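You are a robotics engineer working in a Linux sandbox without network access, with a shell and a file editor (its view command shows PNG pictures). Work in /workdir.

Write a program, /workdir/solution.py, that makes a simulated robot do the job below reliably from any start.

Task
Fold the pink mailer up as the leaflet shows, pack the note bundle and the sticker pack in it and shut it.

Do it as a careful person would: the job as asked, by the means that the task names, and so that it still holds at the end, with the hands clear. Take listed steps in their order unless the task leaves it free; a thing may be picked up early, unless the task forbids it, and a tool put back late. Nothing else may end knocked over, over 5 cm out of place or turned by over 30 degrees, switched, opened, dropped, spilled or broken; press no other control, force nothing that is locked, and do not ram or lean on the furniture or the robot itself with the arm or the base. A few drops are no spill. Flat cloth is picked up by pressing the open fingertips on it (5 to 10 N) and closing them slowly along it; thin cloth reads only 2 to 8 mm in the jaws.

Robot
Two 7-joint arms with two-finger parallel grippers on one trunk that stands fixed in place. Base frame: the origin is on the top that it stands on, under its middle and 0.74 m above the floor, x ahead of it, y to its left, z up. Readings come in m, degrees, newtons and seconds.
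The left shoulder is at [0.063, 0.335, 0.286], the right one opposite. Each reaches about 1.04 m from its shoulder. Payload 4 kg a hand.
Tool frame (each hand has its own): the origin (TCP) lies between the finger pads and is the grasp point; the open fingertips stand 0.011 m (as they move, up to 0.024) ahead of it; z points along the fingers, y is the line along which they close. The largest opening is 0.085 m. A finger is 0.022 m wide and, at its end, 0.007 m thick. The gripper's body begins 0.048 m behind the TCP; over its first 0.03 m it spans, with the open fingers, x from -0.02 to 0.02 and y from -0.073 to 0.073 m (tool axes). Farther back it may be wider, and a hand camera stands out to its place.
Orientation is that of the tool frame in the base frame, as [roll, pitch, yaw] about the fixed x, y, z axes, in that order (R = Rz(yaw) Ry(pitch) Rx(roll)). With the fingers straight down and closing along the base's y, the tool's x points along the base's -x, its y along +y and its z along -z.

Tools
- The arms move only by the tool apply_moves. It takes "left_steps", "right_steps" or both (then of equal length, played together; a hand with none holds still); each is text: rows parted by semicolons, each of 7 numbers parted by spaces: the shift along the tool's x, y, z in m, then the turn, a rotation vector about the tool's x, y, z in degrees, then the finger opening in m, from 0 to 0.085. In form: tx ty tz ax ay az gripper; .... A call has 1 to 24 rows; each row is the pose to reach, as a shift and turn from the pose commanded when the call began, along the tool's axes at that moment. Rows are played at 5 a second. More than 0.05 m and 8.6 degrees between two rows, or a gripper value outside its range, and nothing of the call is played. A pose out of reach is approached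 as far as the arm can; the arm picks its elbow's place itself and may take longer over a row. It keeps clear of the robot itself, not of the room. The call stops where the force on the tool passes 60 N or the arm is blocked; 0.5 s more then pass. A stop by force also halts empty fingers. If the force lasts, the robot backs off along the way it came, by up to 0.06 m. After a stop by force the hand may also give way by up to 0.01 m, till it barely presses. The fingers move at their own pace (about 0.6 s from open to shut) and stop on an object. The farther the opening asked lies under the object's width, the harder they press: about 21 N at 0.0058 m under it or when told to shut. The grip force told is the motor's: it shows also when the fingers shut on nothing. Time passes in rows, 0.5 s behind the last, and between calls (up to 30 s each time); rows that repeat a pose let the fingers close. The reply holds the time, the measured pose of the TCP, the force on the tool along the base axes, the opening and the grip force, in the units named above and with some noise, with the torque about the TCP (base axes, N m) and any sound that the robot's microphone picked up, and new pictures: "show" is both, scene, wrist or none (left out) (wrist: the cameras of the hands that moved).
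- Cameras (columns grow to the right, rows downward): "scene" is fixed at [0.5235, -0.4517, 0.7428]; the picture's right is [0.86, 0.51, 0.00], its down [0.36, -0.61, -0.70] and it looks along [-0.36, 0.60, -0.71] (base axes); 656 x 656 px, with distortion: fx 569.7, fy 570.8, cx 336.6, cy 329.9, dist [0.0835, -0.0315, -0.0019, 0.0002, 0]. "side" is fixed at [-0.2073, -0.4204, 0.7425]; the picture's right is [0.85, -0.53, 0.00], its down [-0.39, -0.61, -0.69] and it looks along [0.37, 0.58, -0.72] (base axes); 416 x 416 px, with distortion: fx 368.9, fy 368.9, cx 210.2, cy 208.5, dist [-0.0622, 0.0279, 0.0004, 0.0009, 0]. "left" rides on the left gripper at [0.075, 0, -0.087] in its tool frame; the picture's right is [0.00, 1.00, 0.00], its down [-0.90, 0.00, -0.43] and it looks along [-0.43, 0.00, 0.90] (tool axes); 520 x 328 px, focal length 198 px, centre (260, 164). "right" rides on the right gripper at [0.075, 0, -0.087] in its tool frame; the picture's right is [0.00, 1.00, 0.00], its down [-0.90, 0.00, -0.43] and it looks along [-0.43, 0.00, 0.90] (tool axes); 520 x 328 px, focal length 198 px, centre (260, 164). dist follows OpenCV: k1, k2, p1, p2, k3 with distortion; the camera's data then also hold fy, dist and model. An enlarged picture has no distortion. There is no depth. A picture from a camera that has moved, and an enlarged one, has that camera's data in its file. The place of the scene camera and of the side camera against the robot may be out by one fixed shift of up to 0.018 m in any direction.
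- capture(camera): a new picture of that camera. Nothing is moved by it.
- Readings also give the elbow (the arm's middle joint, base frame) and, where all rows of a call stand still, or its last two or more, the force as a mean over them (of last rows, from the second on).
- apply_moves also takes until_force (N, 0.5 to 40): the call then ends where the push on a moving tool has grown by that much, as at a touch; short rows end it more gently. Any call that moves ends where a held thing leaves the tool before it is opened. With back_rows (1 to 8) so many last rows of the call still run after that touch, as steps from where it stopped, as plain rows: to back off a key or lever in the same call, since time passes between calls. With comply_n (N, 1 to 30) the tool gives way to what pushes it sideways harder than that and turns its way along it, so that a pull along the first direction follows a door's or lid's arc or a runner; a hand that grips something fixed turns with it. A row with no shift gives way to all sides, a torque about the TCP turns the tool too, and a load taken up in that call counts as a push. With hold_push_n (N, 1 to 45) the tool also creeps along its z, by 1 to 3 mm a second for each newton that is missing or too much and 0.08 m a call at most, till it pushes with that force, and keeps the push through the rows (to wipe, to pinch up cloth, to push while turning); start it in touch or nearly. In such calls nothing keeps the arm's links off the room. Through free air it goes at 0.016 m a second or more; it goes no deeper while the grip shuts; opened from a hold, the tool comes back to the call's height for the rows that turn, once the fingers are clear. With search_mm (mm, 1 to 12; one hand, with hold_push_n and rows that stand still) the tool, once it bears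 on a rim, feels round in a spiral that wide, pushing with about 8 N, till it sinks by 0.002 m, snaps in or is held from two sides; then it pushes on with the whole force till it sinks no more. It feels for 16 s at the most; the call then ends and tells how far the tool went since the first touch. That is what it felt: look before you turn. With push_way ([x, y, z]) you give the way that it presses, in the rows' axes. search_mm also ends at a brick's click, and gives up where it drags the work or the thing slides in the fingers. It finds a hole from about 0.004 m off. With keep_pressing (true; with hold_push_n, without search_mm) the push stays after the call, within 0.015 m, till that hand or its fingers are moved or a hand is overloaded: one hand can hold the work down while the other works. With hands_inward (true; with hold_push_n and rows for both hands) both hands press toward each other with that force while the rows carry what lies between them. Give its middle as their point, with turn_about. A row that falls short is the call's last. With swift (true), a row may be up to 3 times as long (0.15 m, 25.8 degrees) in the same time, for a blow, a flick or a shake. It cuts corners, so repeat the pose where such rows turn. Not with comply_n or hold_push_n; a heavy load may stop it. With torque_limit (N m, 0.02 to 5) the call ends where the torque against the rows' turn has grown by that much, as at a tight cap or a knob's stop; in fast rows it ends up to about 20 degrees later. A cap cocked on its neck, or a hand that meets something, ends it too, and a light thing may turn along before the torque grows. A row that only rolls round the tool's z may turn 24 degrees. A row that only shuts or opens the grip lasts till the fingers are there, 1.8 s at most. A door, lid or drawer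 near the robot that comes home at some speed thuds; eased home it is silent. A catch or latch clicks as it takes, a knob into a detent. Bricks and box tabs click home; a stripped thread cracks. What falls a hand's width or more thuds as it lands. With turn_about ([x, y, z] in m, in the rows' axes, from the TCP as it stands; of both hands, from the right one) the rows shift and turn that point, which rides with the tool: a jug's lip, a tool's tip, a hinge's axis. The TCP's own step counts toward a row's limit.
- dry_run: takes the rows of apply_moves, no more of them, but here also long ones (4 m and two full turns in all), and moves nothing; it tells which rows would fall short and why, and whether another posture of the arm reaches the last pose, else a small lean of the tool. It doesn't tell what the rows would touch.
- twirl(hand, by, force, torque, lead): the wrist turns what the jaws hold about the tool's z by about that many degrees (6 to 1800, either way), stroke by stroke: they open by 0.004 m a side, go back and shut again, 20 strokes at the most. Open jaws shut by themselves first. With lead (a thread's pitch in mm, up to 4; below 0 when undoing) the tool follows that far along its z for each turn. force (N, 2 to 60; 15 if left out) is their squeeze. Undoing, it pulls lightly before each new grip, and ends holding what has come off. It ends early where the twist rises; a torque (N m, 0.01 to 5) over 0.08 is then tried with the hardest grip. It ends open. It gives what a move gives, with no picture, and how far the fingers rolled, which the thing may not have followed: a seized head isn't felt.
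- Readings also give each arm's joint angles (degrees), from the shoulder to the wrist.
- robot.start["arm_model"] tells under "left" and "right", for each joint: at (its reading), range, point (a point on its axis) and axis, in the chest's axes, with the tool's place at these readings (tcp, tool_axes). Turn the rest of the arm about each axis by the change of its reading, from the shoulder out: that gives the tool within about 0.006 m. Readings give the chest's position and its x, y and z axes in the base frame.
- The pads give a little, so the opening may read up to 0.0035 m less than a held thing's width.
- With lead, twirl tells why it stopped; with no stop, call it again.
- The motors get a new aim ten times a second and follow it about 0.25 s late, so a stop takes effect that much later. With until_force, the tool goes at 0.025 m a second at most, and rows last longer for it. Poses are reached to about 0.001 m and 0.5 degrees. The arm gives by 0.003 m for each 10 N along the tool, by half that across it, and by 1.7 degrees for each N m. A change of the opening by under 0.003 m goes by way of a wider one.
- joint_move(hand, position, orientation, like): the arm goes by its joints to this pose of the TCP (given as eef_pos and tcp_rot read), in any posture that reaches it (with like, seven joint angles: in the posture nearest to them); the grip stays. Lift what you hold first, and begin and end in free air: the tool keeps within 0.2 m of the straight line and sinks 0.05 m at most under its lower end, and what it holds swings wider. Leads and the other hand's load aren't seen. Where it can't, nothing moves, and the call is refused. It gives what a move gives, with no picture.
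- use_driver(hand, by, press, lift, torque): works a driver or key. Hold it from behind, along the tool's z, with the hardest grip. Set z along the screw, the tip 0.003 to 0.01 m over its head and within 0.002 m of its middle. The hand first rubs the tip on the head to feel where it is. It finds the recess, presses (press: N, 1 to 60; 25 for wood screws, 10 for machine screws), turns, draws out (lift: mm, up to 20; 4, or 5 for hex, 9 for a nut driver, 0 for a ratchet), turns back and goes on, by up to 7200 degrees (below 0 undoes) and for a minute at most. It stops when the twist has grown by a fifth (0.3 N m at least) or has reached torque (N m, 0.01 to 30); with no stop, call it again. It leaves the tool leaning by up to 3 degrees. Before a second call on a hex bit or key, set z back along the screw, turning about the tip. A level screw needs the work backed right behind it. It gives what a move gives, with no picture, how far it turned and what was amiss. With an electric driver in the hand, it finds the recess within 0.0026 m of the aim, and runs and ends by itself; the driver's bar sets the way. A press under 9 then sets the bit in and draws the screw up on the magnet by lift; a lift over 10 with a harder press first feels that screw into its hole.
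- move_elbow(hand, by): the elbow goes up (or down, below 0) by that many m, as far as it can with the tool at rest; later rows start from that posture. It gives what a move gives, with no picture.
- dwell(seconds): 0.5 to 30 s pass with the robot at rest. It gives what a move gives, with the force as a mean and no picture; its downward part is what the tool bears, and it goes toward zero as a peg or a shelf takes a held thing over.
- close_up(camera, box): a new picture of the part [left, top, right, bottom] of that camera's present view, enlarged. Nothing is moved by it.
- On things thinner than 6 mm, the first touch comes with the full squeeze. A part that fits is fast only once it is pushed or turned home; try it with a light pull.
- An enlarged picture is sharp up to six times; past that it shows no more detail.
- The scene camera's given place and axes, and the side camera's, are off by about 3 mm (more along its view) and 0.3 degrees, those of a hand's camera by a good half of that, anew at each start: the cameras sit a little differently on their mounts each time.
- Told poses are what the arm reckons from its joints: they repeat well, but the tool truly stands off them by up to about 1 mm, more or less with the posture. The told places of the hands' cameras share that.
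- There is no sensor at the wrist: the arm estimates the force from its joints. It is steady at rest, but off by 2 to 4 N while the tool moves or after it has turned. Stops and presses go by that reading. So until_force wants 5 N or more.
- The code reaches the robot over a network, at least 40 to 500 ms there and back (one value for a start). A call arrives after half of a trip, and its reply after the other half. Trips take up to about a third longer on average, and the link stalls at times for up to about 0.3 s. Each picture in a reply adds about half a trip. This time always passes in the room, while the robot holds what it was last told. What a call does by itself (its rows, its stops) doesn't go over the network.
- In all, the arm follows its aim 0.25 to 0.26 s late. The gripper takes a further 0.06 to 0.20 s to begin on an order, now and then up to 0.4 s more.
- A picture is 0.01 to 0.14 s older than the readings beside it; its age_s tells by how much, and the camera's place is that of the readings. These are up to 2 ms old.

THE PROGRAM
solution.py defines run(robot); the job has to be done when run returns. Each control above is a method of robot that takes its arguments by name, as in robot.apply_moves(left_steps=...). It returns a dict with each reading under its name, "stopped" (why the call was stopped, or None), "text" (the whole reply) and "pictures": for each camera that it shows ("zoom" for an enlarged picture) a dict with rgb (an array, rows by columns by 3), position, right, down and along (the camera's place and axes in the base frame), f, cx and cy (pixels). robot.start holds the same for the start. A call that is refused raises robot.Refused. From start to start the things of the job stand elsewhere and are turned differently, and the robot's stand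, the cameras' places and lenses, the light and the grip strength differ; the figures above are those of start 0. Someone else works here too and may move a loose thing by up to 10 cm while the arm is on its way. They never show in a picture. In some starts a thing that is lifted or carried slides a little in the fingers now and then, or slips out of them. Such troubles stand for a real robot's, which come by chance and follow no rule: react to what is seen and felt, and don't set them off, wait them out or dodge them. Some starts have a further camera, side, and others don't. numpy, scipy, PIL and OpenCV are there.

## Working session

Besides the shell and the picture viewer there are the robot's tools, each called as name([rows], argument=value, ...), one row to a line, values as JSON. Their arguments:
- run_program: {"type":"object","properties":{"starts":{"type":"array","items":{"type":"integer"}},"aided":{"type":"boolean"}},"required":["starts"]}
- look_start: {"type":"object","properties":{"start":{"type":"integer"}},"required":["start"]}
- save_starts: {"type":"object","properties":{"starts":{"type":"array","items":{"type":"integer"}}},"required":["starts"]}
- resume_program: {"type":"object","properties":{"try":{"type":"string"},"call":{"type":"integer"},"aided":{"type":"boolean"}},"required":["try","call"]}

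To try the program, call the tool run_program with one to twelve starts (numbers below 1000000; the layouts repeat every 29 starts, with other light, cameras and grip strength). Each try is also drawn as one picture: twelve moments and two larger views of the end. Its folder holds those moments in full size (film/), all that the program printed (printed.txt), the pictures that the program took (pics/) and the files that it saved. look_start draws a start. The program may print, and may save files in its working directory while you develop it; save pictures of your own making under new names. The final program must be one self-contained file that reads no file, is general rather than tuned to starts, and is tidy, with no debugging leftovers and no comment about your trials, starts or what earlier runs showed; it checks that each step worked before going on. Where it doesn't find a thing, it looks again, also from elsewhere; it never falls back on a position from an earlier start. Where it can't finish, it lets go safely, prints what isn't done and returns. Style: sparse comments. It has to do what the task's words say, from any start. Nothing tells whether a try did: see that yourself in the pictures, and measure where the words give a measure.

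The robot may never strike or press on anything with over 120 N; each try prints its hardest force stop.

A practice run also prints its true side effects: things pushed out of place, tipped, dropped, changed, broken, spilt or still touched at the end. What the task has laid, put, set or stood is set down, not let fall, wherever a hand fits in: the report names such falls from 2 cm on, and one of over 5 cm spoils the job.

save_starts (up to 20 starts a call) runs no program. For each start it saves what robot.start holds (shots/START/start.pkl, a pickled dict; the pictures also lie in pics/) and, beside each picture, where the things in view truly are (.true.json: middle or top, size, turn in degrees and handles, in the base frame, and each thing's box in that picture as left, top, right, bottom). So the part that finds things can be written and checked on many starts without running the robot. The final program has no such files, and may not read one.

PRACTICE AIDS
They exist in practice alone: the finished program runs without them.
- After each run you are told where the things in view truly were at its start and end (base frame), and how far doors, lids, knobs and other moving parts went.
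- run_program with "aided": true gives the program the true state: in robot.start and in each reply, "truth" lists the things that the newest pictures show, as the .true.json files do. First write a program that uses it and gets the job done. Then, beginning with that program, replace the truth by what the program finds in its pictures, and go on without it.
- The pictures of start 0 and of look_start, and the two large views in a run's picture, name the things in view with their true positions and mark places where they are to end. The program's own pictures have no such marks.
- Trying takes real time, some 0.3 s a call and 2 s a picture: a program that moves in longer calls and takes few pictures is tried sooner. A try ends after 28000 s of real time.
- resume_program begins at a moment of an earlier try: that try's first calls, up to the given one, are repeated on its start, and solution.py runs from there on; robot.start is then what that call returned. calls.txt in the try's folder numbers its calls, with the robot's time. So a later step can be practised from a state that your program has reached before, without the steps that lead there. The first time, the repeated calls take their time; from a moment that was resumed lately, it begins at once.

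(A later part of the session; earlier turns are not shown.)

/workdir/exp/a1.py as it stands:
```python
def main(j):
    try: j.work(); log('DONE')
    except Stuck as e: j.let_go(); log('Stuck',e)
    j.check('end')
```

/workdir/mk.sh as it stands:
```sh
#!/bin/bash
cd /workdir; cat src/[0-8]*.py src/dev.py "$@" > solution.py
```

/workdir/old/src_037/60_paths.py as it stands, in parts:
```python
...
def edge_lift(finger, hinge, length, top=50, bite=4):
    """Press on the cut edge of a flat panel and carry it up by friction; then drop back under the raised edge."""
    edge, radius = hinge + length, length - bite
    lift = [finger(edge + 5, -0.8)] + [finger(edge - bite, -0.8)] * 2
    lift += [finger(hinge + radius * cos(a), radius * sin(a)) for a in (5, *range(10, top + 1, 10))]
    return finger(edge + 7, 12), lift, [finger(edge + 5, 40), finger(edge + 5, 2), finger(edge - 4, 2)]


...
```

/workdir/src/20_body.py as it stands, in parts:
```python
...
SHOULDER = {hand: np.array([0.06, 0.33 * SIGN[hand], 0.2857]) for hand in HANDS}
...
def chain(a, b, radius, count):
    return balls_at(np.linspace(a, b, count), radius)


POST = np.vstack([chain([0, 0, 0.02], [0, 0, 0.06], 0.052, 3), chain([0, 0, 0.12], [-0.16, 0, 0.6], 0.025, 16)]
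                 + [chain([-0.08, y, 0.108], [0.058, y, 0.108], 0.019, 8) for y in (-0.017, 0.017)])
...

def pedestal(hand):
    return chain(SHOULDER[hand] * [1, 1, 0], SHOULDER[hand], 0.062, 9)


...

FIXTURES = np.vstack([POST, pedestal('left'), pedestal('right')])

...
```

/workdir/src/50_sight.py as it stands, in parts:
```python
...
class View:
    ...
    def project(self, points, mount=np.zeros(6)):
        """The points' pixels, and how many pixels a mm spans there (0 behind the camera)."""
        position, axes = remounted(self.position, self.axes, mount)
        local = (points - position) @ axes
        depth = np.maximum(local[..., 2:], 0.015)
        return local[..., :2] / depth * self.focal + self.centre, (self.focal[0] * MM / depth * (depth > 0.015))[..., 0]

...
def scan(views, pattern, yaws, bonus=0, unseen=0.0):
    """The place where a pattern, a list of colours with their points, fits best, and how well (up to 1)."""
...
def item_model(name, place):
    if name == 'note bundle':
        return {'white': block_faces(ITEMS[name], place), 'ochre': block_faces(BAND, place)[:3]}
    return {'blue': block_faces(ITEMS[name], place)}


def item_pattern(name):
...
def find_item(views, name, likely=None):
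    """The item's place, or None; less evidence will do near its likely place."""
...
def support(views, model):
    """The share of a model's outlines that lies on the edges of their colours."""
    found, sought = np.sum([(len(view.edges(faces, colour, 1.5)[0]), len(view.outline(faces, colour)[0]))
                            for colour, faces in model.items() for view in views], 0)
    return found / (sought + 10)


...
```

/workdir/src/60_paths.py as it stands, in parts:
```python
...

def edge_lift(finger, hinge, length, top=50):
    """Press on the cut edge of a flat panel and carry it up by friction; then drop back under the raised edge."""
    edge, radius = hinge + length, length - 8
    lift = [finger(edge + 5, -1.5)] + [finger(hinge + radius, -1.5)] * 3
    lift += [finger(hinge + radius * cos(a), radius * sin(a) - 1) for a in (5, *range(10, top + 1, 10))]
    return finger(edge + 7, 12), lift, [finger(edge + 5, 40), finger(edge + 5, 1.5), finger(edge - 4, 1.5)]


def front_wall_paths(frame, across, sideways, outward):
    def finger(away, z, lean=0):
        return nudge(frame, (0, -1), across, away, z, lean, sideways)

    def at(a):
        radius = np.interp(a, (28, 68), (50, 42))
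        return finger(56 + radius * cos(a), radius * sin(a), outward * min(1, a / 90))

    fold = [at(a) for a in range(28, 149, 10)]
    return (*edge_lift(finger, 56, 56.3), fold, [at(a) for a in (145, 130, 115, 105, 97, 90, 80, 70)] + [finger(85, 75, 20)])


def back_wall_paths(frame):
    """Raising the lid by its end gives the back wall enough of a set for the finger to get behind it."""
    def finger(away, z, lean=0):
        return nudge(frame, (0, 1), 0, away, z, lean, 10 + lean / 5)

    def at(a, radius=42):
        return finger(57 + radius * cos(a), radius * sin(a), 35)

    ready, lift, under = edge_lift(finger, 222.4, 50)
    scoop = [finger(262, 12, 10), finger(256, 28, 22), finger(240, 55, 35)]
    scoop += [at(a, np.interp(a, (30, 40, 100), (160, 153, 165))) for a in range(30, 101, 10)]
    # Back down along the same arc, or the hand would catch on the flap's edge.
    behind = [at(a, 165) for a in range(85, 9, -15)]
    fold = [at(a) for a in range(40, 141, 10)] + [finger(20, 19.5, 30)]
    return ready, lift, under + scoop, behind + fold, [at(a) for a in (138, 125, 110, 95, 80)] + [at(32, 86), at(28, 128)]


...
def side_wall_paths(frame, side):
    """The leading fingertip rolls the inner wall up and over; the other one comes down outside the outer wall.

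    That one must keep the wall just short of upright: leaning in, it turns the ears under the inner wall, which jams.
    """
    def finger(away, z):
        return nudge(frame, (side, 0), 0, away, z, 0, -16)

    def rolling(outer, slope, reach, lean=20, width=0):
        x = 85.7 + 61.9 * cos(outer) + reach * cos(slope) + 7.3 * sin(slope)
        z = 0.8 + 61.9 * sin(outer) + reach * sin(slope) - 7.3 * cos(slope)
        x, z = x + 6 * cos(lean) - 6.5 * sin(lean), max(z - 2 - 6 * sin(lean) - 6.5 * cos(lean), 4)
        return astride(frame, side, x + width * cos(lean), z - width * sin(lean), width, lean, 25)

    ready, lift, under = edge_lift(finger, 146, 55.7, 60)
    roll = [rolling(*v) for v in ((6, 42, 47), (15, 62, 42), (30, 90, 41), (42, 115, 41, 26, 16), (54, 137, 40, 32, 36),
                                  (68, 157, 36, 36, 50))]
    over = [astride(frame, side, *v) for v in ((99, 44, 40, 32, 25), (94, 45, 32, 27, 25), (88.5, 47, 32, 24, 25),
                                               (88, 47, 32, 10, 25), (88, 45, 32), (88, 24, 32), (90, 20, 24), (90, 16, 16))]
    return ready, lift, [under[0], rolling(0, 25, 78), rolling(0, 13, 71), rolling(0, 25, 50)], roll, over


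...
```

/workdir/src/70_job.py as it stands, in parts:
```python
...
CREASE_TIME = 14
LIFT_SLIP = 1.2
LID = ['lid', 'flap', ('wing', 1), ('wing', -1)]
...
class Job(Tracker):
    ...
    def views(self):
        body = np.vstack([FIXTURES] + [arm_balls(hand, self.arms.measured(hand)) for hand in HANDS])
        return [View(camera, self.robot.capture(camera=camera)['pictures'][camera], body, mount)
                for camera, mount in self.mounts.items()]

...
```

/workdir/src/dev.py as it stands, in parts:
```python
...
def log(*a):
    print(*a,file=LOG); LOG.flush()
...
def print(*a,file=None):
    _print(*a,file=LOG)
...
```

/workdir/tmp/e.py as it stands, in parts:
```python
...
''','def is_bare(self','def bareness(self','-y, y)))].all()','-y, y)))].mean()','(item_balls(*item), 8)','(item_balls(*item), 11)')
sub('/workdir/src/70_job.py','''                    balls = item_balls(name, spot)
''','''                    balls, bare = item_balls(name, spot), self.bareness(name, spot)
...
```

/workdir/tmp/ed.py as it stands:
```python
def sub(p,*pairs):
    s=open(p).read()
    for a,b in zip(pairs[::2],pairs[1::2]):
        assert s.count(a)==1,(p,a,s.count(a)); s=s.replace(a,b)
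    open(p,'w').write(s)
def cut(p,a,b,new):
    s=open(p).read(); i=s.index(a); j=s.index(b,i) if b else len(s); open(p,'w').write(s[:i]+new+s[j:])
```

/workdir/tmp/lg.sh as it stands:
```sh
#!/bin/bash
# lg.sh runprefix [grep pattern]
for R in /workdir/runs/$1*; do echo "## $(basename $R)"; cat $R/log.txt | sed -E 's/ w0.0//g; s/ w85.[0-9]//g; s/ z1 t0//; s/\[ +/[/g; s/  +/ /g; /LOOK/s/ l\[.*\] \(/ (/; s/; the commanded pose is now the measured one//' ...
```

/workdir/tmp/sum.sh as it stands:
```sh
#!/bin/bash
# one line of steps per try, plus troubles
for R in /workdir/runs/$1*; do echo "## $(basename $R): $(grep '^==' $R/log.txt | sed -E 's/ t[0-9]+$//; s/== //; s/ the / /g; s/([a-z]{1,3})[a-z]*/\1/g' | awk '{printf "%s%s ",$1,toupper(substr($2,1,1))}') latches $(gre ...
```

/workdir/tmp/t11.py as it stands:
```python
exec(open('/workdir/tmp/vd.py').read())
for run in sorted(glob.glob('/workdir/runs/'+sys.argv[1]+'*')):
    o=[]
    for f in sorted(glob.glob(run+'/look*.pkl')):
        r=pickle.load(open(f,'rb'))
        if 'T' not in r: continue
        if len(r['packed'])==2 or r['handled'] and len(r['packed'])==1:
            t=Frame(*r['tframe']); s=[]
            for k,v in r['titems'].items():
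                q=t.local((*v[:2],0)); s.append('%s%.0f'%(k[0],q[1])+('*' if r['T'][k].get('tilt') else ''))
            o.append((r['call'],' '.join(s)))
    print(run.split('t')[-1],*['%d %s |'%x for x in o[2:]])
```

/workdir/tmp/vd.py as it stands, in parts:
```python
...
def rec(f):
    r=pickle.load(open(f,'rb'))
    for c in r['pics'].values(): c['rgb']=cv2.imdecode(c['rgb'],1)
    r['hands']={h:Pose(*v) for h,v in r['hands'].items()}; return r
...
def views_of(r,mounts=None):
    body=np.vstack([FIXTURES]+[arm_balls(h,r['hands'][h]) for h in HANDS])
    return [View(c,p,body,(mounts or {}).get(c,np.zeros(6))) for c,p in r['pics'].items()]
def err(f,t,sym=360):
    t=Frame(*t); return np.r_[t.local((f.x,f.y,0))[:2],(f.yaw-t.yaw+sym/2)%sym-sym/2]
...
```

```bash
cd /workdir; python3 - <<'E'
import re,glob,numpy as np
for f in sorted(glob.glob('runs/0[67][79]*/log.txt')):
    prev=None; o=[]; step=''; est=None
    for l in open(f):
        if l.startswith('=='): step={'raise the front':'F','raise the back ':'B','lock the right ':'R','lock the left s':'L'}.get(l[3:18],'')
        m=re.search(r'SEE \(.*?\) \[(.*?)\]',l)
        if m: est=[float(v) for v in m.group(1).split()]
        m=re.search(r'^\d+ (\w+) t.*\((-?\d+) (-?\d+) (-?[\d.]+)',l)
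        d={'F':(0,1),'B':(0,-1),'R':(-1,0),'L':(1,0)}.get(step)
        if 'passed its limit' in l and d: o.append('%s e%+.1f STOP'%(step,np.dot(est[:2],d)))
        if m:
            p=np.array([float(m.group(2)),float(m.group(3))])
            if m.group(1)=='lift': o.append('%s e%+.1f s%.0f'%(step,np.dot(est[:2],d),np.linalg.norm(p-prev)))
            prev=p
    print(f[5:-8],' | '.join(o))
E
```

```text
067_start82 F e-0.1 s1 | B e-0.7 s1 | R e-0.5 s2 | L e+1.2 s3
067_start83 F e+1.1 s4 | B e+1.2 s2 | R e+0.5 s2 | L e+0.1 s2
067_start84 F e+0.2 s1 | B e+0.1 s1 | R e+0.0 s1 | L e+0.7 s2
067_start85 F e+0.3 s0 | B e-0.7 s1 | R e-0.8 s1 | L e+1.0 s2
067_start86 F e-1.3 s0 | B e-0.9 s2 | R e-0.2 s1 | L e+0.7 s2
067_start87 F e+0.4 s1 | B e+0.7 s2 | R e+1.0 s2 | L e-0.4 s2
069_start85 F e+0.1 s0 | B e-0.3 s1 | R e-0.7 s1 | L e+1.1 s2
069_start88 F e+1.3 s2 | F e+1.6 s0 | F e+1.5 s1 | F e+1.6 s1 | F e+1.4 s1 | B e+1.6 s2 | R e+1.9 s3 | L e-1.5 s1
069_start89 F e+1.0 s0 | B e-0.3 s1 | R e-0.8 s2 | L e+0.9 s2
069_start91 F e+1.5 s0 | B e+1.6 STOP | B e+1.6 STOP | B e+2.1 s1 | R e+1.5 s1 | L e-1.0 s1
069_start92 F e-0.4 s0 | B e-1.3 s1 | R e-1.0 s2 | L e+0.7 s2
069_start93 
069_start94 F e+1.1 s2 | B e+1.3 s2 | R e+1.3 s3 | L e-0.7 s2
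077_start100 F e+1.1 s0 | B e-1.2 s1 | R e-0.5 s2 | L e+1.5 STOP | L e+1.5 STOP | L e+1.5 s1
077_start101 F e+0.5 s1 | B e+0.2 STOP | B e+0.2 STOP | B e+0.0 s1 | R e+0.4 s1 | L e-0.1 s2
077_start103 F e+0.0 s0 | B e+0.7 s2 | R e+0.7 s1 | L e+0.0 s2
077_start88 F e+1.0 s1 | B e+1.6 s3 | R e+1.7 s3 | L e-0.6 s2
077_start93 
077_start95 F e+0.2 s0 | B e-0.1 s3 | R e+0.4 s2 | L e+0.1 s1
077_start96 F e+0.5 s3 | B e+1.0 s2 | R e+0.9 s2 | L e-0.4 s2
077_start97 F e-0.3 s0 | B e-1.7 s1 | R e-1.4 s1 | L e+2.0 s4
077_start98 F e+0.6 s0 | B e-0.5 STOP | B e-0.5 STOP | B e+0.1 s1 | R e+0.5 s2 | L e+0.9 s3
077_start99 F e-0.1 s0 | B e-1.6 STOP | B e-1.6 STOP | B e-1.9 s1 | R e-1.4 s1 | L e+2.1 s2
079_start103 
```

```bash
cd /workdir && python3 - <<'E'
import sys; sys.path.insert(0,'tmp')
from ed import *
sub('src/60_paths.py',"def edge_lift(finger, hinge, length, top=50):","def edge_lift(finger, hinge, length, bite, top=50):","length - 8\n","length - bite\n",
"edge_lift(finger, 56, 56.3)","edge_lift(finger, 56, 56.3, 8)","edge_lift(finger, 222.4, 50)","edge_lift(finger, 222.4, 50, 6.5)","edge_lift(finger, 146, 55.7, 60)","edge_lift(finger, 146, 55.7, 6.7, 60)")
sub('src/70_job.py',"LIFT_SLIP = 1.2","LIFT_SLIP = 0.6")
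E
./mk.sh exp/a1.py
```

```text
(no output)
```

run_program(starts=[93,102,104,105,106,107], aided=true)

```text
start 93: the program ran to its end; ended at 679 s after 282 calls; force stops 0; side effects: none; picture: runs/082_start93/film.png
truly, at the start (base frame, m): pink mailer middle [0.279, 0.023, 0.001], turned 69.0 degrees; note bundle middle [0.199, -0.245, 0.009], turned 1.0 degrees; pink mailer inside top [0.275, 0.024, 0.002], turned 69.0 degrees; sticker pack middle [0.155, 0.344, 0.009], turned 3.0 degrees; pink mailer right inner wall middle [0.342, 0.187, 0.001], turned to 0.0 degrees (shut 90.0, open 0.0); pink mailer left front ear middle [0.318, -0.108, 0.001], turned to -0.0 degrees (shut 90.0, open 0.0); pink mailer right wall top middle [0.332, 0.158, 0.001], turned to 0.0 degrees (shut 90.0, open 0.0); pink mailer front wall middle [0.358, -0.007, 0.001], turned to 0.0 degrees (shut 90.0, open 0.0); pink mailer right front ear middle [0.395, 0.094, 0.001], turned to -0.0 degrees (shut 90.0, open 0.0); pink mailer right outer wall middle [0.32, 0.13, 0.001], turned to -0.0 degrees (shut 90.0, open 0.0); pink mailer left outer wall middle [0.238, -0.084, 0.001], turned to -0.0 degrees (shut 90.0, open 0.0); pink mailer left wall top middle [0.227, -0.113, 0.001], turned to 0.0 degrees (shut 90.0, open 0.0); pink mailer left inner wall middle [0.216, -0.141, 0.001], turned to 0.0 degrees (shut 90.0, open 0.0); pink mailer right back ear middle [0.241, 0.153, 0.001], turned to 0.0 degrees (shut 90.0, open 0.0); pink mailer left back ear middle [0.163, -0.048, 0.001], turned to 0.0 degrees (shut 90.0, open 0.0); pink mailer right lid wing middle [0.157, 0.176, 0.001], turned to 0.0 degrees (shut 90.0, open 0.0)
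truly, at the end (base frame, m): pink mailer middle [0.211, -0.004, 0.001], turned 91.0 degrees; note bundle middle [0.208, 0.03, 0.011], turned 0.0 degrees; pink mailer inside top [0.207, -0.004, 0.002], turned 91.0 degrees; sticker pack middle [0.191, -0.037, 0.011], turned 1.0 degrees; pink mailer left wall top middle [0.211, -0.088, 0.058], turned to 89.8 degrees (shut 90.0, open 0.0); pink mailer right wall top middle [0.21, 0.08, 0.058], turned to 92.0 degrees (shut 90.0, open 0.0); pink mailer left front ear middle [0.245, -0.087, 0.03], turned to 89.5 degrees (shut 90.0, open 0.0); pink mailer right front ear middle [0.243, 0.08, 0.03], turned to 89.5 degrees (shut 90.0, open 0.0); pink mailer left lid wing middle [0.211, -0.082, 0.036], turned to 88.6 degrees (shut 90.0, open 0.0); pink mailer left outer wall middle [0.211, -0.09, 0.03], turned to 89.5 degrees (shut 90.0, open 0.0); pink mailer right lid wing middle [0.209, 0.074, 0.036], turned to 87.7 degrees (shut 90.0, open 0.0); pink mailer left inner wall middle [0.211, -0.085, 0.03], turned to 89.8 degrees (shut 90.0, open 0.0); pink mailer right outer wall middle [0.21, 0.082, 0.03], turned to 89.5 degrees (shut 90.0, open 0.0); pink mailer right inner wall middle [0.21, 0.077, 0.03], turned to 88.5 degrees (shut 90.0, open 0.0); pink mailer left back ear middle [0.18, -0.088, 0.028], turned to 89.5 degrees (shut 90.0, open 0.0); pink mailer right back ear middle [0.178, 0.079, 0.028], turned to 89.5 degrees (shut 90.0, open 0.0)
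truly, parts that move: pink mailer right inner wall turns from 90 (shut) to 0 (open) degrees: 0 at the start, 0 to 130.3 on the way, 88.5 at the end; pink mailer left front ear turns from 90 (shut) to 0 (open) degrees: -0 at the start, -26.1 to 154.3 on the way, 89.5 at the end; pink mailer right wall top turns from 90 (shut) to 0 (open) degrees: 0 at the start, 0 to 92 on the way, 92 at the end; pink mailer front wall turns from 90 (shut) to 0 (open) degrees: 0 at the start, 0 to 148.3 on the way, 85.8 at the end; pink mailer right front ear turns from 90 (shut) to 0 (open) degrees: -0 at the start, -26.1 to 154.6 on the way, 89.5 at the end; pink mailer right outer wall turns from 90 (shut) to 0 (open) degrees: -0 at the start, -0.2 to 90.5 on the way, 89.5 at the end; pink mailer left outer wall turns from 90 (shut) to 0 (open) degrees: -0 at the start, -0 to 90.5 on the way, 89.5 at the end; pink mailer left wall top turns from 90 (shut) to 0 (open) degrees: 0 at the start, 0 to 91.2 on the way, 89.8 at the end

start 102: the program ran to its end; ended at 578 s after 266 calls; force stops 0; side effects: none; picture: runs/082_start102/film.png
truly, at the start (base frame, m): pink mailer middle [0.167, 0.068, 0.001], turned 69.0 degrees; note bundle middle [0.256, -0.279, 0.009], turned -100.0 degrees; pink mailer inside top [0.163, 0.069, 0.002], turned 69.0 degrees; sticker pack middle [0.22, 0.334, 0.009], turned 118.0 degrees; pink mailer front wall middle [0.246, 0.037, 0.001], turned to 0.0 degrees (shut 90.0, open 0.0); pink mailer left front ear middle [0.205, -0.063, 0.001], turned to -0.0 degrees (shut 90.0, open 0.0); pink mailer right front ear middle [0.284, 0.138, 0.001], turned to -0.0 degrees (shut 90.0, open 0.0); pink mailer left outer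 wall middle [0.126, -0.039, 0.001], turned to -0.0 degrees (shut 90.0, open 0.0); pink mailer right outer wall middle [0.209, 0.174, 0.001], turned to -0.0 degrees (shut 90.0, open 0.0); pink mailer left wall top middle [0.114, -0.068, 0.001], turned to 0.0 degrees (shut 90.0, open 0.0); pink mailer right wall top middle [0.22, 0.203, 0.001], turned to 0.0 degrees (shut 90.0, open 0.0); pink mailer left inner wall middle [0.103, -0.096, 0.001], turned to 0.0 degrees (shut 90.0, open 0.0); pink mailer right inner wall middle [0.231, 0.231, 0.001], turned to 0.0 degrees (shut 90.0, open 0.0); pink mailer back wall middle [0.088, 0.098, 0.001], turned to -0.0 degrees (shut 90.0, open 0.0); pink mailer left back ear middle [0.051, -0.003, 0.001], turned to 0.0 degrees (shut 90.0, open 0.0); pink mailer right back ear middle [0.129, 0.198, 0.001], turned to 0.0 degrees (shut 90.0, open 0.0)
truly, at the end (base frame, m): pink mailer middle [0.208, -0.004, 0.001], turned 90.0 degrees; note bundle middle [0.206, 0.032, 0.011], turned 2.0 degrees; pink mailer inside top [0.204, -0.004, 0.002], turned 90.0 degrees; sticker pack middle [0.209, -0.038, 0.011], turned -178.0 degrees; pink mailer left wall top middle [0.208, -0.088, 0.058], turned to 92.9 degrees (shut 90.0, open 0.0); pink mailer right wall top middle [0.208, 0.079, 0.058], turned to 88.3 degrees (shut 90.0, open 0.0); pink mailer left front ear middle [0.241, -0.088, 0.029], turned to 89.5 degrees (shut 90.0, open 0.0); pink mailer right front ear middle [0.241, 0.079, 0.029], turned to 89.5 degrees (shut 90.0, open 0.0); pink mailer left lid wing middle [0.209, -0.082, 0.036], turned to 88.4 degrees (shut 90.0, open 0.0); pink mailer right lid wing middle [0.209, 0.074, 0.036], turned to 87.7 degrees (shut 90.0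, open 0.0); pink mailer left outer wall middle [0.208, -0.09, 0.03], turned to 89.5 degrees (shut 90.0, open 0.0); pink mailer left inner wall middle [0.208, -0.086, 0.03], turned to 86.9 degrees (shut 90.0, open 0.0); pink mailer right outer wall middle [0.208, 0.082, 0.03], turned to 89.6 degrees (shut 90.0, open 0.0); pink mailer right inner wall middle [0.208, 0.077, 0.03], turned to 92.2 degrees (shut 90.0, open 0.0); pink mailer left back ear middle [0.177, -0.088, 0.028], turned to 89.5 degrees (shut 90.0, open 0.0); pink mailer right back ear middle [0.177, 0.079, 0.028], turned to 89.5 degrees (shut 90.0, open 0.0)
truly, parts that move: pink mailer front wall turns from 90 (shut) to 0 (open) degrees: 0 at the start, 0 to 146.8 on the way, 86.5 at the end; pink mailer left front ear turns from 90 (shut) to 0 (open) degrees: -0 at the start, -21.8 to 155.9 on the way, 89.5 at the end; pink mailer right front ear turns from 90 (shut) to 0 (open) degrees: -0 at the start, -21.8 to 154.2 on the way, 89.5 at the end; pink mailer left outer wall turns from 90 (shut) to 0 (open) degrees: -0 at the start, -0 to 90.6 on the way, 89.5 at the end; pink mailer right outer wall turns from 90 (shut) to 0 (open) degrees: -0 at the start, -0.1 to 90.5 on the way, 89.6 at the end; pink mailer left wall top turns from 90 (shut) to 0 (open) degrees: 0 at the start, 0 to 94.7 on the way, 92.9 at the end; pink mailer right wall top turns from 90 (shut) to 0 (open) degrees: 0 at the start, 0 to 88.3 on the way, 88.3 at the end; pink mailer left inner wall turns from 90 (shut) to 0 (open) degrees: 0 at the start, 0 to 135.3 on the way, 86.9 at the end

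start 104: the program ran to its end; ended at 584 s after 287 calls; force stops 1, the hardest at 60 N; side effects: none; picture: runs/082_start104/film.png
truly, at the start (base frame, m): pink mailer middle [0.167, -0.08, 0.001], turned 61.0 degrees; note bundle middle [0.167, -0.296, 0.009], turned 45.0 degrees; pink mailer inside top [0.164, -0.078, 0.002], turned 61.0 degrees; sticker pack middle [0.191, 0.268, 0.009], turned -175.0 degrees; slotted wall middle [0.222, -0.545, 0.044], turned 90.0 degrees; plywood wall middle [0.184, -0.545, 0.044], turned 90.0 degrees; pink mailer right front ear middle [0.292, -0.025, 0.001], turned to -0.0 degrees (shut 90.0, open 0.0); pink mailer left front ear middle [0.188, -0.215, 0.001], turned to -0.0 degrees (shut 90.0, open 0.0); plywood wall middle [0.146, -0.545, 0.044], turned 90.0 degrees; pink mailer front wall middle [0.241, -0.121, 0.001], turned to 0.0 degrees (shut 90.0, open 0.0); pink mailer right inner wall middle [0.251, 0.074, 0.001], turned to 0.0 degrees (shut 90.0, open 0.0); pink mailer right wall top middle [0.237, 0.047, 0.001], turned to 0.0 degrees (shut 90.0, open 0.0)
truly, at the end (base frame, m): pink mailer middle [0.203, 0.0, 0.001], turned 90.0 degrees; note bundle middle [0.201, -0.037, 0.011], turned 1.0 degrees; pink mailer inside top [0.199, 0.0, 0.002], turned 90.0 degrees; sticker pack middle [0.199, 0.032, 0.011], turned 180.0 degrees; pink mailer left wall top middle [0.202, -0.083, 0.058], turned to 92.3 degrees (shut 90.0, open 0.0); pink mailer right wall top middle [0.203, 0.084, 0.058], turned to 94.8 degrees (shut 90.0, open 0.0); pink mailer left front ear middle [0.235, -0.083, 0.029], turned to 89.5 degrees (shut 90.0, open 0.0); pink mailer right front ear middle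 [0.236, 0.084, 0.029], turned to 89.5 degrees (shut 90.0, open 0.0); pink mailer left lid wing middle [0.204, -0.078, 0.036], turned to 88.4 degrees (shut 90.0, open 0.0); pink mailer right lid wing middle [0.205, 0.079, 0.036], turned to 87.7 degrees (shut 90.0, open 0.0); pink mailer left outer wall middle [0.202, -0.086, 0.03], turned to 89.5 degrees (shut 90.0, open 0.0); pink mailer right outer wall middle [0.203, 0.086, 0.03], turned to 89.6 degrees (shut 90.0, open 0.0); pink mailer left inner wall middle [0.202, -0.081, 0.03], turned to 87.4 degrees (shut 90.0, open 0.0); pink mailer right inner wall middle [0.203, 0.082, 0.03], turned to 85.7 degrees (shut 90.0, open 0.0); pink mailer left back ear middle [0.172, -0.083, 0.027], turned to 89.5 degrees (shut 90.0, open 0.0); pink mailer right back ear middle [0.173, 0.084, 0.027], turned to 89.5 degrees (shut 90.0, open 0.0)
truly, parts that move: pink mailer right front ear turns from 90 (shut) to 0 (open) degrees: -0 at the start, -20.5 to 154.8 on the way, 89.5 at the end; pink mailer left front ear turns from 90 (shut) to 0 (open) degrees: -0 at the start, -20.5 to 154.2 on the way, 89.5 at the end; pink mailer front wall turns from 90 (shut) to 0 (open) degrees: 0 at the start, 0 to 146.4 on the way, 87.4 at the end; pink mailer right inner wall turns from 90 (shut) to 0 (open) degrees: 0 at the start, 0 to 129.4 on the way, 85.7 at the end; pink mailer right wall top turns from 90 (shut) to 0 (open) degrees: 0 at the start, 0 to 95.1 on the way, 94.8 at the end; pink mailer right outer wall turns from 90 (shut) to 0 (open) degrees: -0 at the start, -0.2 to 90.5 on the way, 89.6 at the end; pink mailer left outer wall turns from 90 (shut) to 0 (open) degrees: -0 at the start, -0 to 90.6 on the way, 89.5 at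 the end; pink mailer right back ear turns from 90 (shut) to 0 (open) degrees: 0 at the start, -21.2 to 155.9 on the way, 89.5 at the end

start 105: the program ran to its end; ended at 560 s after 281 calls; force stops 0; side effects: none; picture: runs/082_start105/film.png
truly, at the start (base frame, m): pink mailer middle [0.212, 0.079, 0.001], turned 67.0 degrees; note bundle middle [0.144, -0.218, 0.009], turned 69.0 degrees; pink mailer inside top [0.208, 0.081, 0.002], turned 67.0 degrees; sticker pack middle [0.24, 0.339, 0.009], turned -8.0 degrees; pink mailer front wall middle [0.289, 0.047, 0.001], turned to 0.0 degrees (shut 90.0, open 0.0); pink mailer right front ear middle [0.33, 0.147, 0.001], turned to -0.0 degrees (shut 90.0, open 0.0); pink mailer left front ear middle [0.247, -0.052, 0.001], turned to -0.0 degrees (shut 90.0, open 0.0); pink mailer right outer wall middle [0.256, 0.185, 0.001], turned to -0.0 degrees (shut 90.0, open 0.0); pink mailer left outer wall middle [0.168, -0.027, 0.001], turned to -0.0 degrees (shut 90.0, open 0.0); pink mailer right wall top middle [0.267, 0.213, 0.001], turned to 0.0 degrees (shut 90.0, open 0.0); pink mailer left wall top middle [0.156, -0.055, 0.001], turned to 0.0 degrees (shut 90.0, open 0.0); pink mailer right inner wall middle [0.279, 0.241, 0.001], turned to 0.0 degrees (shut 90.0, open 0.0); pink mailer left inner wall middle [0.145, -0.083, 0.001], turned to 0.0 degrees (shut 90.0, open 0.0); pink mailer back wall middle [0.134, 0.111, 0.001], turned to -0.0 degrees (shut 90.0, open 0.0); pink mailer right back ear middle [0.176, 0.211, 0.001], turned to 0.0 degrees (shut 90.0, open 0.0); pink mailer left back ear middle [0.094, 0.011, 0.001], turned to 0.0 degrees (shut 90.0, open 0.0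)
truly, at the end (base frame, m): pink mailer middle [0.208, 0.001, 0.001], turned 89.0 degrees; note bundle middle [0.206, -0.034, 0.011], turned 0.0 degrees; pink mailer inside top [0.204, 0.001, 0.002], turned 89.0 degrees; pink mailer right wall top middle [0.21, 0.085, 0.058], turned to 94.7 degrees (shut 90.0, open 0.0); pink mailer left wall top middle [0.207, -0.083, 0.058], turned to 92.3 degrees (shut 90.0, open 0.0); pink mailer right front ear middle [0.243, 0.084, 0.03], turned to 89.5 degrees (shut 90.0, open 0.0); pink mailer left front ear middle [0.24, -0.083, 0.03], turned to 89.5 degrees (shut 90.0, open 0.0); pink mailer right lid wing middle [0.211, 0.079, 0.036], turned to 87.7 degrees (shut 90.0, open 0.0); pink mailer left lid wing middle [0.208, -0.077, 0.036], turned to 88.5 degrees (shut 90.0, open 0.0); pink mailer right outer wall middle [0.21, 0.087, 0.03], turned to 89.6 degrees (shut 90.0, open 0.0); pink mailer left outer wall middle [0.207, -0.085, 0.03], turned to 89.5 degrees (shut 90.0, open 0.0); pink mailer right inner wall middle [0.21, 0.082, 0.03], turned to 85.8 degrees (shut 90.0, open 0.0); pink mailer left inner wall middle [0.207, -0.08, 0.03], turned to 87.4 degrees (shut 90.0, open 0.0); pink mailer right back ear middle [0.179, 0.085, 0.027], turned to 89.5 degrees (shut 90.0, open 0.0); pink mailer left back ear middle [0.176, -0.082, 0.027], turned to 89.5 degrees (shut 90.0, open 0.0); pink mailer lid middle [0.208, 0.001, 0.057], turned to 90.0 degrees (shut 90.0, open 0.0)
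truly, parts that move: pink mailer front wall turns from 90 (shut) to 0 (open) degrees: 0 at the start, 0 to 147.5 on the way, 85.6 at the end; pink mailer right front ear turns from 90 (shut) to 0 (open) degrees: -0 at the start, -23.7 to 155.2 on the way, 89.5 at the end; pink mailer left front ear turns from 90 (shut) to 0 (open) degrees: -0 at the start, -23.7 to 157.1 on the way, 89.5 at the end; pink mailer right outer wall turns from 90 (shut) to 0 (open) degrees: -0 at the start, -0.2 to 90.5 on the way, 89.6 at the end; pink mailer left outer wall turns from 90 (shut) to 0 (open) degrees: -0 at the start, -0 to 90.6 on the way, 89.5 at the end; pink mailer right wall top turns from 90 (shut) to 0 (open) degrees: 0 at the start, 0 to 95 on the way, 94.7 at the end; pink mailer left wall top turns from 90 (shut) to 0 (open) degrees: 0 at the start, 0 to 94 on the way, 92.3 at the end; pink mailer right inner wall turns from 90 (shut) to 0 (open) degrees: 0 at the start, 0 to 129.5 on the way, 85.8 at the end

start 106: the program ran to its end; ended at 401 s after 199 calls; force stops 0; side effects: none; picture: runs/082_start106/film.png
truly, at the start (base frame, m): pink mailer middle [0.212, 0.073, 0.001], turned 63.0 degrees; note bundle middle [0.154, -0.248, 0.009], turned 94.0 degrees; pink mailer inside top [0.208, 0.075, 0.002], turned 63.0 degrees; sticker pack middle [0.26, 0.398, 0.009], turned -141.0 degrees; pink mailer front wall middle [0.286, 0.034, 0.001], turned to 0.0 degrees (shut 90.0, open 0.0); pink mailer left front ear middle [0.236, -0.061, 0.001], turned to -0.0 degrees (shut 90.0, open 0.0); pink mailer right front ear middle [0.335, 0.131, 0.001], turned to -0.0 degrees (shut 90.0, open 0.0); pink mailer left outer wall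 middle [0.159, -0.029, 0.001], turned to -0.0 degrees (shut 90.0, open 0.0); pink mailer right outer wall middle [0.264, 0.175, 0.001], turned to -0.0 degrees (shut 90.0, open 0.0); pink mailer left wall top middle [0.145, -0.056, 0.001], turned to 0.0 degrees (shut 90.0, open 0.0); pink mailer right wall top middle [0.279, 0.202, 0.001], turned to 0.0 degrees (shut 90.0, open 0.0); pink mailer left inner wall middle [0.131, -0.083, 0.001], turned to 0.0 degrees (shut 90.0, open 0.0); pink mailer right inner wall middle [0.293, 0.229, 0.001], turned to 0.0 degrees (shut 90.0, open 0.0); pink mailer back wall middle [0.137, 0.112, 0.001], turned to -0.0 degrees (shut 90.0, open 0.0)
truly, at the end (base frame, m): pink mailer middle [0.221, 0.002, 0.001], turned 89.0 degrees; note bundle middle [0.09, -0.283, 0.009], turned 101.0 degrees; pink mailer inside top [0.217, 0.002, 0.002], turned 89.0 degrees; sticker pack middle [0.26, 0.398, 0.009], turned -141.0 degrees; slotted wall middle [0.222, -0.495, 0.044], turned 90.0 degrees; plywood wall middle [0.184, -0.495, 0.044], turned 90.0 degrees; plywood wall middle [0.146, -0.495, 0.044], turned 90.0 degrees; plywood wall middle [0.108, -0.495, 0.044], turned 90.0 degrees; post box base middle [0.115, -0.68, 0.01], turned 90.0 degrees; grooved post middle [0.235, -0.82, 0.045], turned 90.0 degrees; grooved post middle [0.17, -0.82, 0.045], turned 90.0 degrees; grooved post middle [0.235, -0.885, 0.045], turned 180.0 degrees; grooved post middle [0.17, -0.885, 0.045], turned 0.0 degrees
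truly, parts that move: pink mailer front wall turns from 90 (shut) to 0 (open) degrees: 0 at the start, 0 to 147.7 on the way, 86.5 at the end; pink mailer left front ear turns from 90 (shut) to 0 (open) degrees: -0 at the start, -24.3 to 156.3 on the way, 89.5 at the end; pink mailer right front ear turns from 90 (shut) to 0 (open) degrees: -0 at the start, -24.3 to 153.8 on the way, 89.5 at the end; pink mailer left outer wall turns from 90 (shut) to 0 (open) degrees: -0 at the start, -0 to 90.6 on the way, 89.5 at the end; pink mailer right outer wall turns from 90 (shut) to 0 (open) degrees: -0 at the start, -0.2 to 90.5 on the way, 89.5 at the end; pink mailer left wall top turns from 90 (shut) to 0 (open) degrees: 0 at the start, 0 to 90.3 on the way, 90.3 at the end; pink mailer right wall top turns from 90 (shut) to 0 (open) degrees: 0 at the start, 0 to 92.7 on the way, 91.5 at the end; pink mailer left inner wall turns from 90 (shut) to 0 (open) degrees: 0 at the start, 0 to 135.3 on the way, 89 at the end

start 107: the program ran to its end; ended at 575 s after 285 calls; force stops 0; side effects: none; picture: runs/082_start107/film.png
truly, at the start (base frame, m): pink mailer middle [0.236, 0.04, 0.001], turned 100.0 degrees; note bundle middle [0.156, -0.256, 0.009], turned -118.0 degrees; pink mailer inside top [0.232, 0.039, 0.002], turned 100.0 degrees; sticker pack middle [0.234, 0.376, 0.009], turned 87.0 degrees; pink mailer right front ear middle [0.299, 0.161, 0.001], turned to -0.0 degrees (shut 90.0, open 0.0); pink mailer left front ear middle [0.336, -0.052, 0.001], turned to -0.0 degrees (shut 90.0, open 0.0); pink mailer front wall middle [0.319, 0.055, 0.001], turned to 0.0 degrees (shut 90.0, open 0.0); pink mailer right inner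 wall middle [0.205, 0.213, 0.001], turned to 0.0 degrees (shut 90.0, open 0.0); pink mailer left wall top middle [0.261, -0.103, 0.001], turned to 0.0 degrees (shut 90.0, open 0.0); pink mailer left inner wall middle [0.267, -0.133, 0.001], turned to 0.0 degrees (shut 90.0, open 0.0); pink mailer left outer wall middle [0.256, -0.073, 0.001], turned to -0.0 degrees (shut 90.0, open 0.0); pink mailer right wall top middle [0.21, 0.183, 0.001], turned to 0.0 degrees (shut 90.0, open 0.0); pink mailer right outer wall middle [0.216, 0.153, 0.001], turned to -0.0 degrees (shut 90.0, open 0.0); pink mailer left back ear middle [0.173, -0.081, 0.001], turned to 0.0 degrees (shut 90.0, open 0.0); pink mailer right back ear middle [0.135, 0.132, 0.001], turned to 0.0 degrees (shut 90.0, open 0.0); pink mailer back wall middle [0.153, 0.025, 0.001], turned to -0.0 degrees (shut 90.0, open 0.0)
truly, at the end (base frame, m): pink mailer middle [0.209, -0.004, 0.001], turned 90.0 degrees; note bundle middle [0.212, -0.039, 0.011], turned -180.0 degrees; pink mailer inside top [0.205, -0.004, 0.002], turned 90.0 degrees; sticker pack middle [0.209, 0.028, 0.011], turned 179.0 degrees; pink mailer left wall top middle [0.209, -0.087, 0.058], turned to 90.6 degrees (shut 90.0, open 0.0); pink mailer right wall top middle [0.209, 0.08, 0.058], turned to 95.4 degrees (shut 90.0, open 0.0); pink mailer left front ear middle [0.243, -0.087, 0.029], turned to 89.5 degrees (shut 90.0, open 0.0); pink mailer right front ear middle [0.242, 0.08, 0.029], turned to 89.5 degrees (shut 90.0, open 0.0); pink mailer left lid wing middle [0.211, -0.082, 0.036], turned to 88.6 degrees (shut 90.0, open 0.0); pink mailer right lid wing middle [0.21, 0.075, 0.036], turned to 87.9 degrees (shut 90.0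, open 0.0); pink mailer left outer wall middle [0.209, -0.09, 0.03], turned to 89.5 degrees (shut 90.0, open 0.0); pink mailer left inner wall middle [0.209, -0.085, 0.03], turned to 89.0 degrees (shut 90.0, open 0.0); pink mailer right outer wall middle [0.209, 0.082, 0.03], turned to 89.6 degrees (shut 90.0, open 0.0); pink mailer right inner wall middle [0.209, 0.078, 0.03], turned to 84.9 degrees (shut 90.0, open 0.0); pink mailer left back ear middle [0.178, -0.087, 0.028], turned to 89.5 degrees (shut 90.0, open 0.0); pink mailer right back ear middle [0.178, 0.08, 0.028], turned to 89.5 degrees (shut 90.0, open 0.0)
truly, parts that move: pink mailer right front ear turns from 90 (shut) to 0 (open) degrees: -0 at the start, -22.3 to 155.6 on the way, 89.5 at the end; pink mailer left front ear turns from 90 (shut) to 0 (open) degrees: -0 at the start, -22.3 to 156.4 on the way, 89.5 at the end; pink mailer front wall turns from 90 (shut) to 0 (open) degrees: 0 at the start, 0 to 147 on the way, 86.3 at the end; pink mailer right inner wall turns from 90 (shut) to 0 (open) degrees: 0 at the start, 0 to 129.8 on the way, 84.9 at the end; pink mailer left wall top turns from 90 (shut) to 0 (open) degrees: 0 at the start, 0 to 92.1 on the way, 90.6 at the end; pink mailer left inner wall turns from 90 (shut) to 0 (open) degrees: 0 at the start, 0 to 129.6 on the way, 89 at the end; pink mailer left outer wall turns from 90 (shut) to 0 (open) degrees: -0 at the start, -0.1 to 90.4 on the way, 89.5 at the end; pink mailer right wall top turns from 90 (shut) to 0 (open) degrees: 0 at the start, 0 to 95.9 on the way, 95.4 at the end
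```

```bash
cd /workdir; tmp/sum.sh 082; (cd tmp; python3 t11.py 082); W=200 tmp/lg.sh 082_start106 'SEE|==|gripped|down|Stuck' | grep -E 'n\[|==|LOST|gripped|down' | cut -c1-150 | head -40
```

```text
## 082_start102: finF movS raiF briB raiB briM folI folI locR locL pacN pacS lowL tucI  latches 3
DONE
## 082_start104: finF movS raiF raiF briB raiB briM folI folI locR locL pacN pacS lowL tucI  latches 3
While trying to raise the front wall: a move was stopped: stopped in row 10 (left hand): the force on the tool passed its limit at 60 N (the readings are from after the s
DONE
## 082_start105: finF movN movS raiF briB raiB briM folI folI locR locL pacN pacS lowL tucI  latches 2
DONE
## 082_start106: finF raiF briB raiB briM folI folI locR locL finN  latches 4
173 SEE (221 2 88) [1.7 -0.6 0.6] 0.97 *r-=56(90) nLOST s[0 -4 0]
Stuck the note bundle is nowhere to be seen
## 082_start107: finF movS raiF briB raiB briM folI folI locR locL pacN pacN pacS lowL tucI  latches 2
While trying to pack the note bundle: it has moved.
DONE
## 082_start93: finF movN movS raiF briB raiB briM folI folI locR locL pacN pacS lowL tucI  latches 3
210 SEE (224 -1 89) [-1.9 1.5 -0.1] 0.86 n[0 0 0] sLOST
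DONE
102 225 n5 s0 | 242 n1 s-0 | 246 n2 s0 | 255 n2 s0 | 263 n2 s-1 |
104 246 n3 s5 | 263 n2 s5 | 267 n3 s5 | 276 n3 s4 | 284 n1 s4 |
105 240 n3 s-0 | 257 n1 s-2 | 261 n1 s-2 | 270 n1 s-1 | 278 n2 s-2 |
106
107 244 n0 s2 | 261 n-3 s-1 | 265 n-3 s-0 | 274 n-3 s-0 | 282 n-3 s0 |
93 241 n3 s3 | 258 n3 s20 | 262 n3 s20 | 271 n3 s20 | 279 n2 s20 |
== find the flat mailer t0
5 SEE (212 73 63) [0.9 1.3 0.3] 0.98 n[1 0 0] s[0 -4 0]
== raise the front wall t9
== bring the back wall within reach t71
== raise the back wall t89
== bring the mailer between the hands t144
== fold in the left ears t179
== fold in the right ears t216
== lock the right side wall t256
== lock the left side wall t316
173 SEE (221 2 88) [1.7 -0.6 0.6] 0.97 *r-=56(90) nLOST s[0 -4 0]
== find the note bundle t370
```

```bash
cd /workdir/tmp; ls ../runs/082_start106/*.pkl | tail -9 | xargs -n1 basename | tr '\n' ' '; cat t2.py; python3 - <<'E'
exec(open('/workdir/tmp/vd.py').read())
o=[]
for f in sorted(glob.glob('/workdir/runs/082_start106/look*.pkl'))[-9:]:
    r=rec(f); print(r['call'],r['titems']['note bundle'])
    if r['call']<173: continue
    for v in views_of(r,r['mounts']):
        if v.camera=='left': continue
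        im=r['pics'][v.camera]['rgb'][:,:,::-1].copy(); im[~v.clear]=im[~v.clear]*0.8+np.array([50,0,0])
        c,s=v.project(np.array([0.09,-0.283,0.01])); k=min(5,1.2/max(s,.1))
        o.append(cv2.warpAffine(im,np.c_[np.eye(2)*k,120-k*c],(240,240),flags=cv2.INTER_CUBIC))
cv2.imwrite('m.png',np.vstack([np.hstack(o[0::2]),np.hstack(o[1::2])]))
E
```

```text
look144.pkl look148.pkl look159.pkl look173.pkl look177.pkl look181.pkl look185.pkl look190.pkl look196.pkl exec(open('/workdir/tmp/vd.py').read())
o=[]
for a in sys.argv[1:]:
    run,c,k=a.split(':'); k=[n for n in ITEMS if n[0]==k][0]; r=rec(f'/workdir/runs/{run}/look{int(c):03d}.pkl')
    V=views_of(r,r['mounts']); t=Frame(*r.get('titems',r['items'])[k]); print(np.round(t,3))
    for v in V: o.append(draw(r,v,block_faces(np.array(ITEMS[k])*1.6,t),size=300,colour='blue'))
cv2.imwrite('m.png',np.vstack([np.hstack(o[i:i+3]) for i in range(0,len(o),3)]))
144 (0.154, -0.248, 94.0)
148 (0.154, -0.248, 94.0)
159 (0.154, -0.248, 94.0)
173 (0.09, -0.283, 101.0)
177 (0.09, -0.283, 101.0)
181 (0.09, -0.283, 101.0)
185 (0.09, -0.283, 101.0)
190 (0.09, -0.283, 101.0)
196 (0.09, -0.283, 101.0)
```

View /workdir/tmp/m.png

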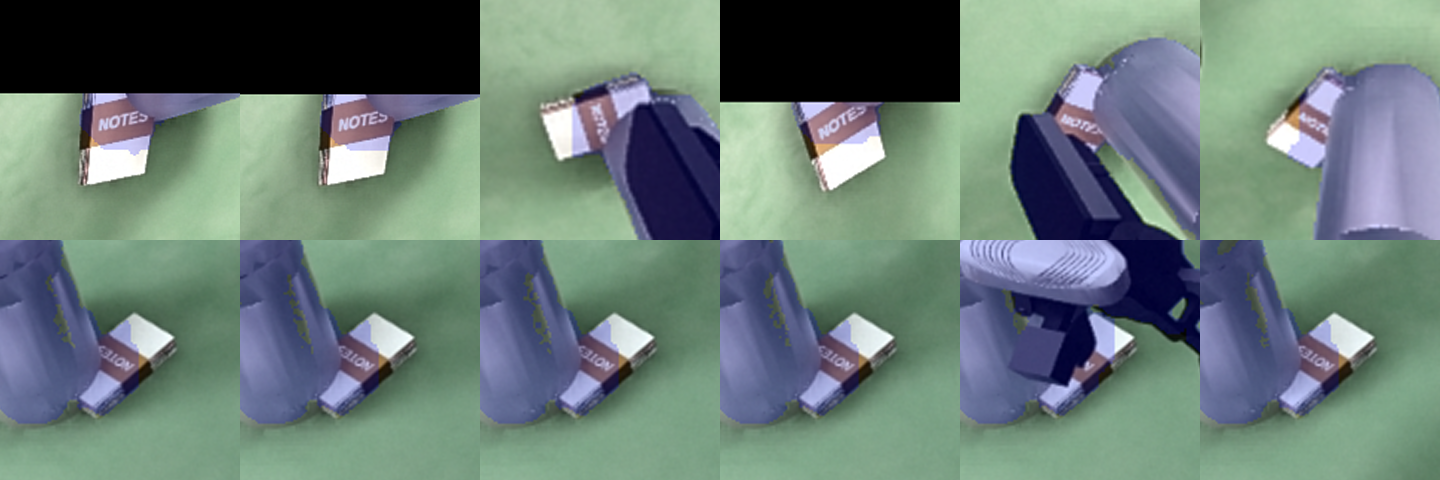

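```bash
cd /workdir && python3 - <<'E'
import sys; sys.path.insert(0,'tmp')
from ed import *
sub('src/20_body.py','''def pedestal(hand):
    return chain(SHOULDER[hand] * [1, 1, 0], SHOULDER[hand], 0.062, 9)
''','''def fixtures(pedestal_radius, count):
    return np.vstack([POST] + [chain(top * [1, 1, 0], top, pedestal_radius, count) for top in SHOULDER.values()])
''',"FIXTURES = np.vstack([POST, pedestal('left'), pedestal('right')])","FIXTURES = fixtures(0.062, 9)")
sub('src/70_job.py',"body = np.vstack([FIXTURES] +","body = np.vstack([fixtures(0.045, 16)] +")
sub('tmp/vd.py',"np.vstack([FIXTURES]+","np.vstack([fixtures(0.045,16)]+")
E
cd tmp; cat v10.py; cat > t18.py <<'E'
exec(open('/workdir/tmp/vd.py').read())
V=[]; name='note bundle'
for c in (177,181,185,190,196):
    r=rec(f'/workdir/runs/082_start106/look{c}.pkl'); V+=views_of(r,r['mounts'])
    merit,rough=scan(V,item_pattern(name),range(0,180,10),0,0.4); p=find_item(V,name)
    print(c,'%.2f'%merit,np.round(rough,3),p and (err(p,r['titems'][name],180),support(V,item_model(name,p))))
E
python3 t18.py
```

```text
# item finder: margins of true finds and of false ones (true item painted over as hidden)
exec(open('/workdir/tmp/vd.py').read())
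def score(V,name,likely):
    pattern=item_pattern(name); colour=pattern[0][0]
    merit,place=scan(V,pattern,range(0,180,10),0.15*around(likely,0.04) if likely else 0,0.4)
    fits=[Frame(*fit(V,lambda v:item_model(name,Frame(*v)),place.within(0,0,t),(0.008,0.008,15))[0]) for t in (0,45,90,135)]
    share,place=max((support(V,item_model(name,p))-(p.offset(place,0)/40)**2,p) for p in fits); return merit,share,place
T=[];F=[]
def go(tag,V,r,names,likely):
    tall=[f[f[:,2]>0.019] for f in card_faces(Frame(*r['tframe']),r['tangles'])]
    for v in V: v.hide([f for f in tall if len(f)>2])
    for k in names:
        t=Frame(*r['titems'][k]); L=Frame(*r['items'][k]) if likely and k in r['items'] else None
        m,s,p=score(V,k,L); e=err(p,t,180); T.append((round(m+.4*s,2),tag,k[0],'%.2f %.2f'%(m,s),e.round().astype(int).tolist()))
        if FALSE:
            W=[copy(v) for v in V]
            for v in W: v.clear=v.clear&(cv2.dilate(v.silhouette(block_faces(ITEMS[k],t)),np.ones((9,9)))==0)
            m,s,p=score(W,k,L); F.append((round(m+.4*s,2),tag,k[0],'%.2f %.2f'%(m,s),np.round(p,2).tolist()))
FALSE=int(sys.argv[1])
for run in sys.argv[2:]:
    R=recs(run); K=Tracker(); V=views_of(R[0])+views_of(R[1]); K.discover(V); go(run[:3]+run[-2:]+'S',V,R[1],ITEMS,0)
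    for i,r in enumerate(R):
        if r.get('handled'): go(run[:3]+run[-2:]+r['tag'][0]+str(r['call']),views_of(r,r['mounts']),r,[r['handled']],1)
print(len(T)); print(*sorted(T)[:7],sep='\n'); print('big',[t for t in T if t[0]>.8 and np.abs(t[-1]).max()>3]); print(*sorted(F)[-5:],sep='\n')
177 0.60 [  0.1   -0.28 100.  ] None
181 0.59 [  0.1   -0.28 100.  ] None
185 0.60 [  0.1   -0.28 100.  ] None
190 0.60 [  0.1   -0.28 100.  ] None
196 0.65 [  0.1   -0.28 100.  ] None
```

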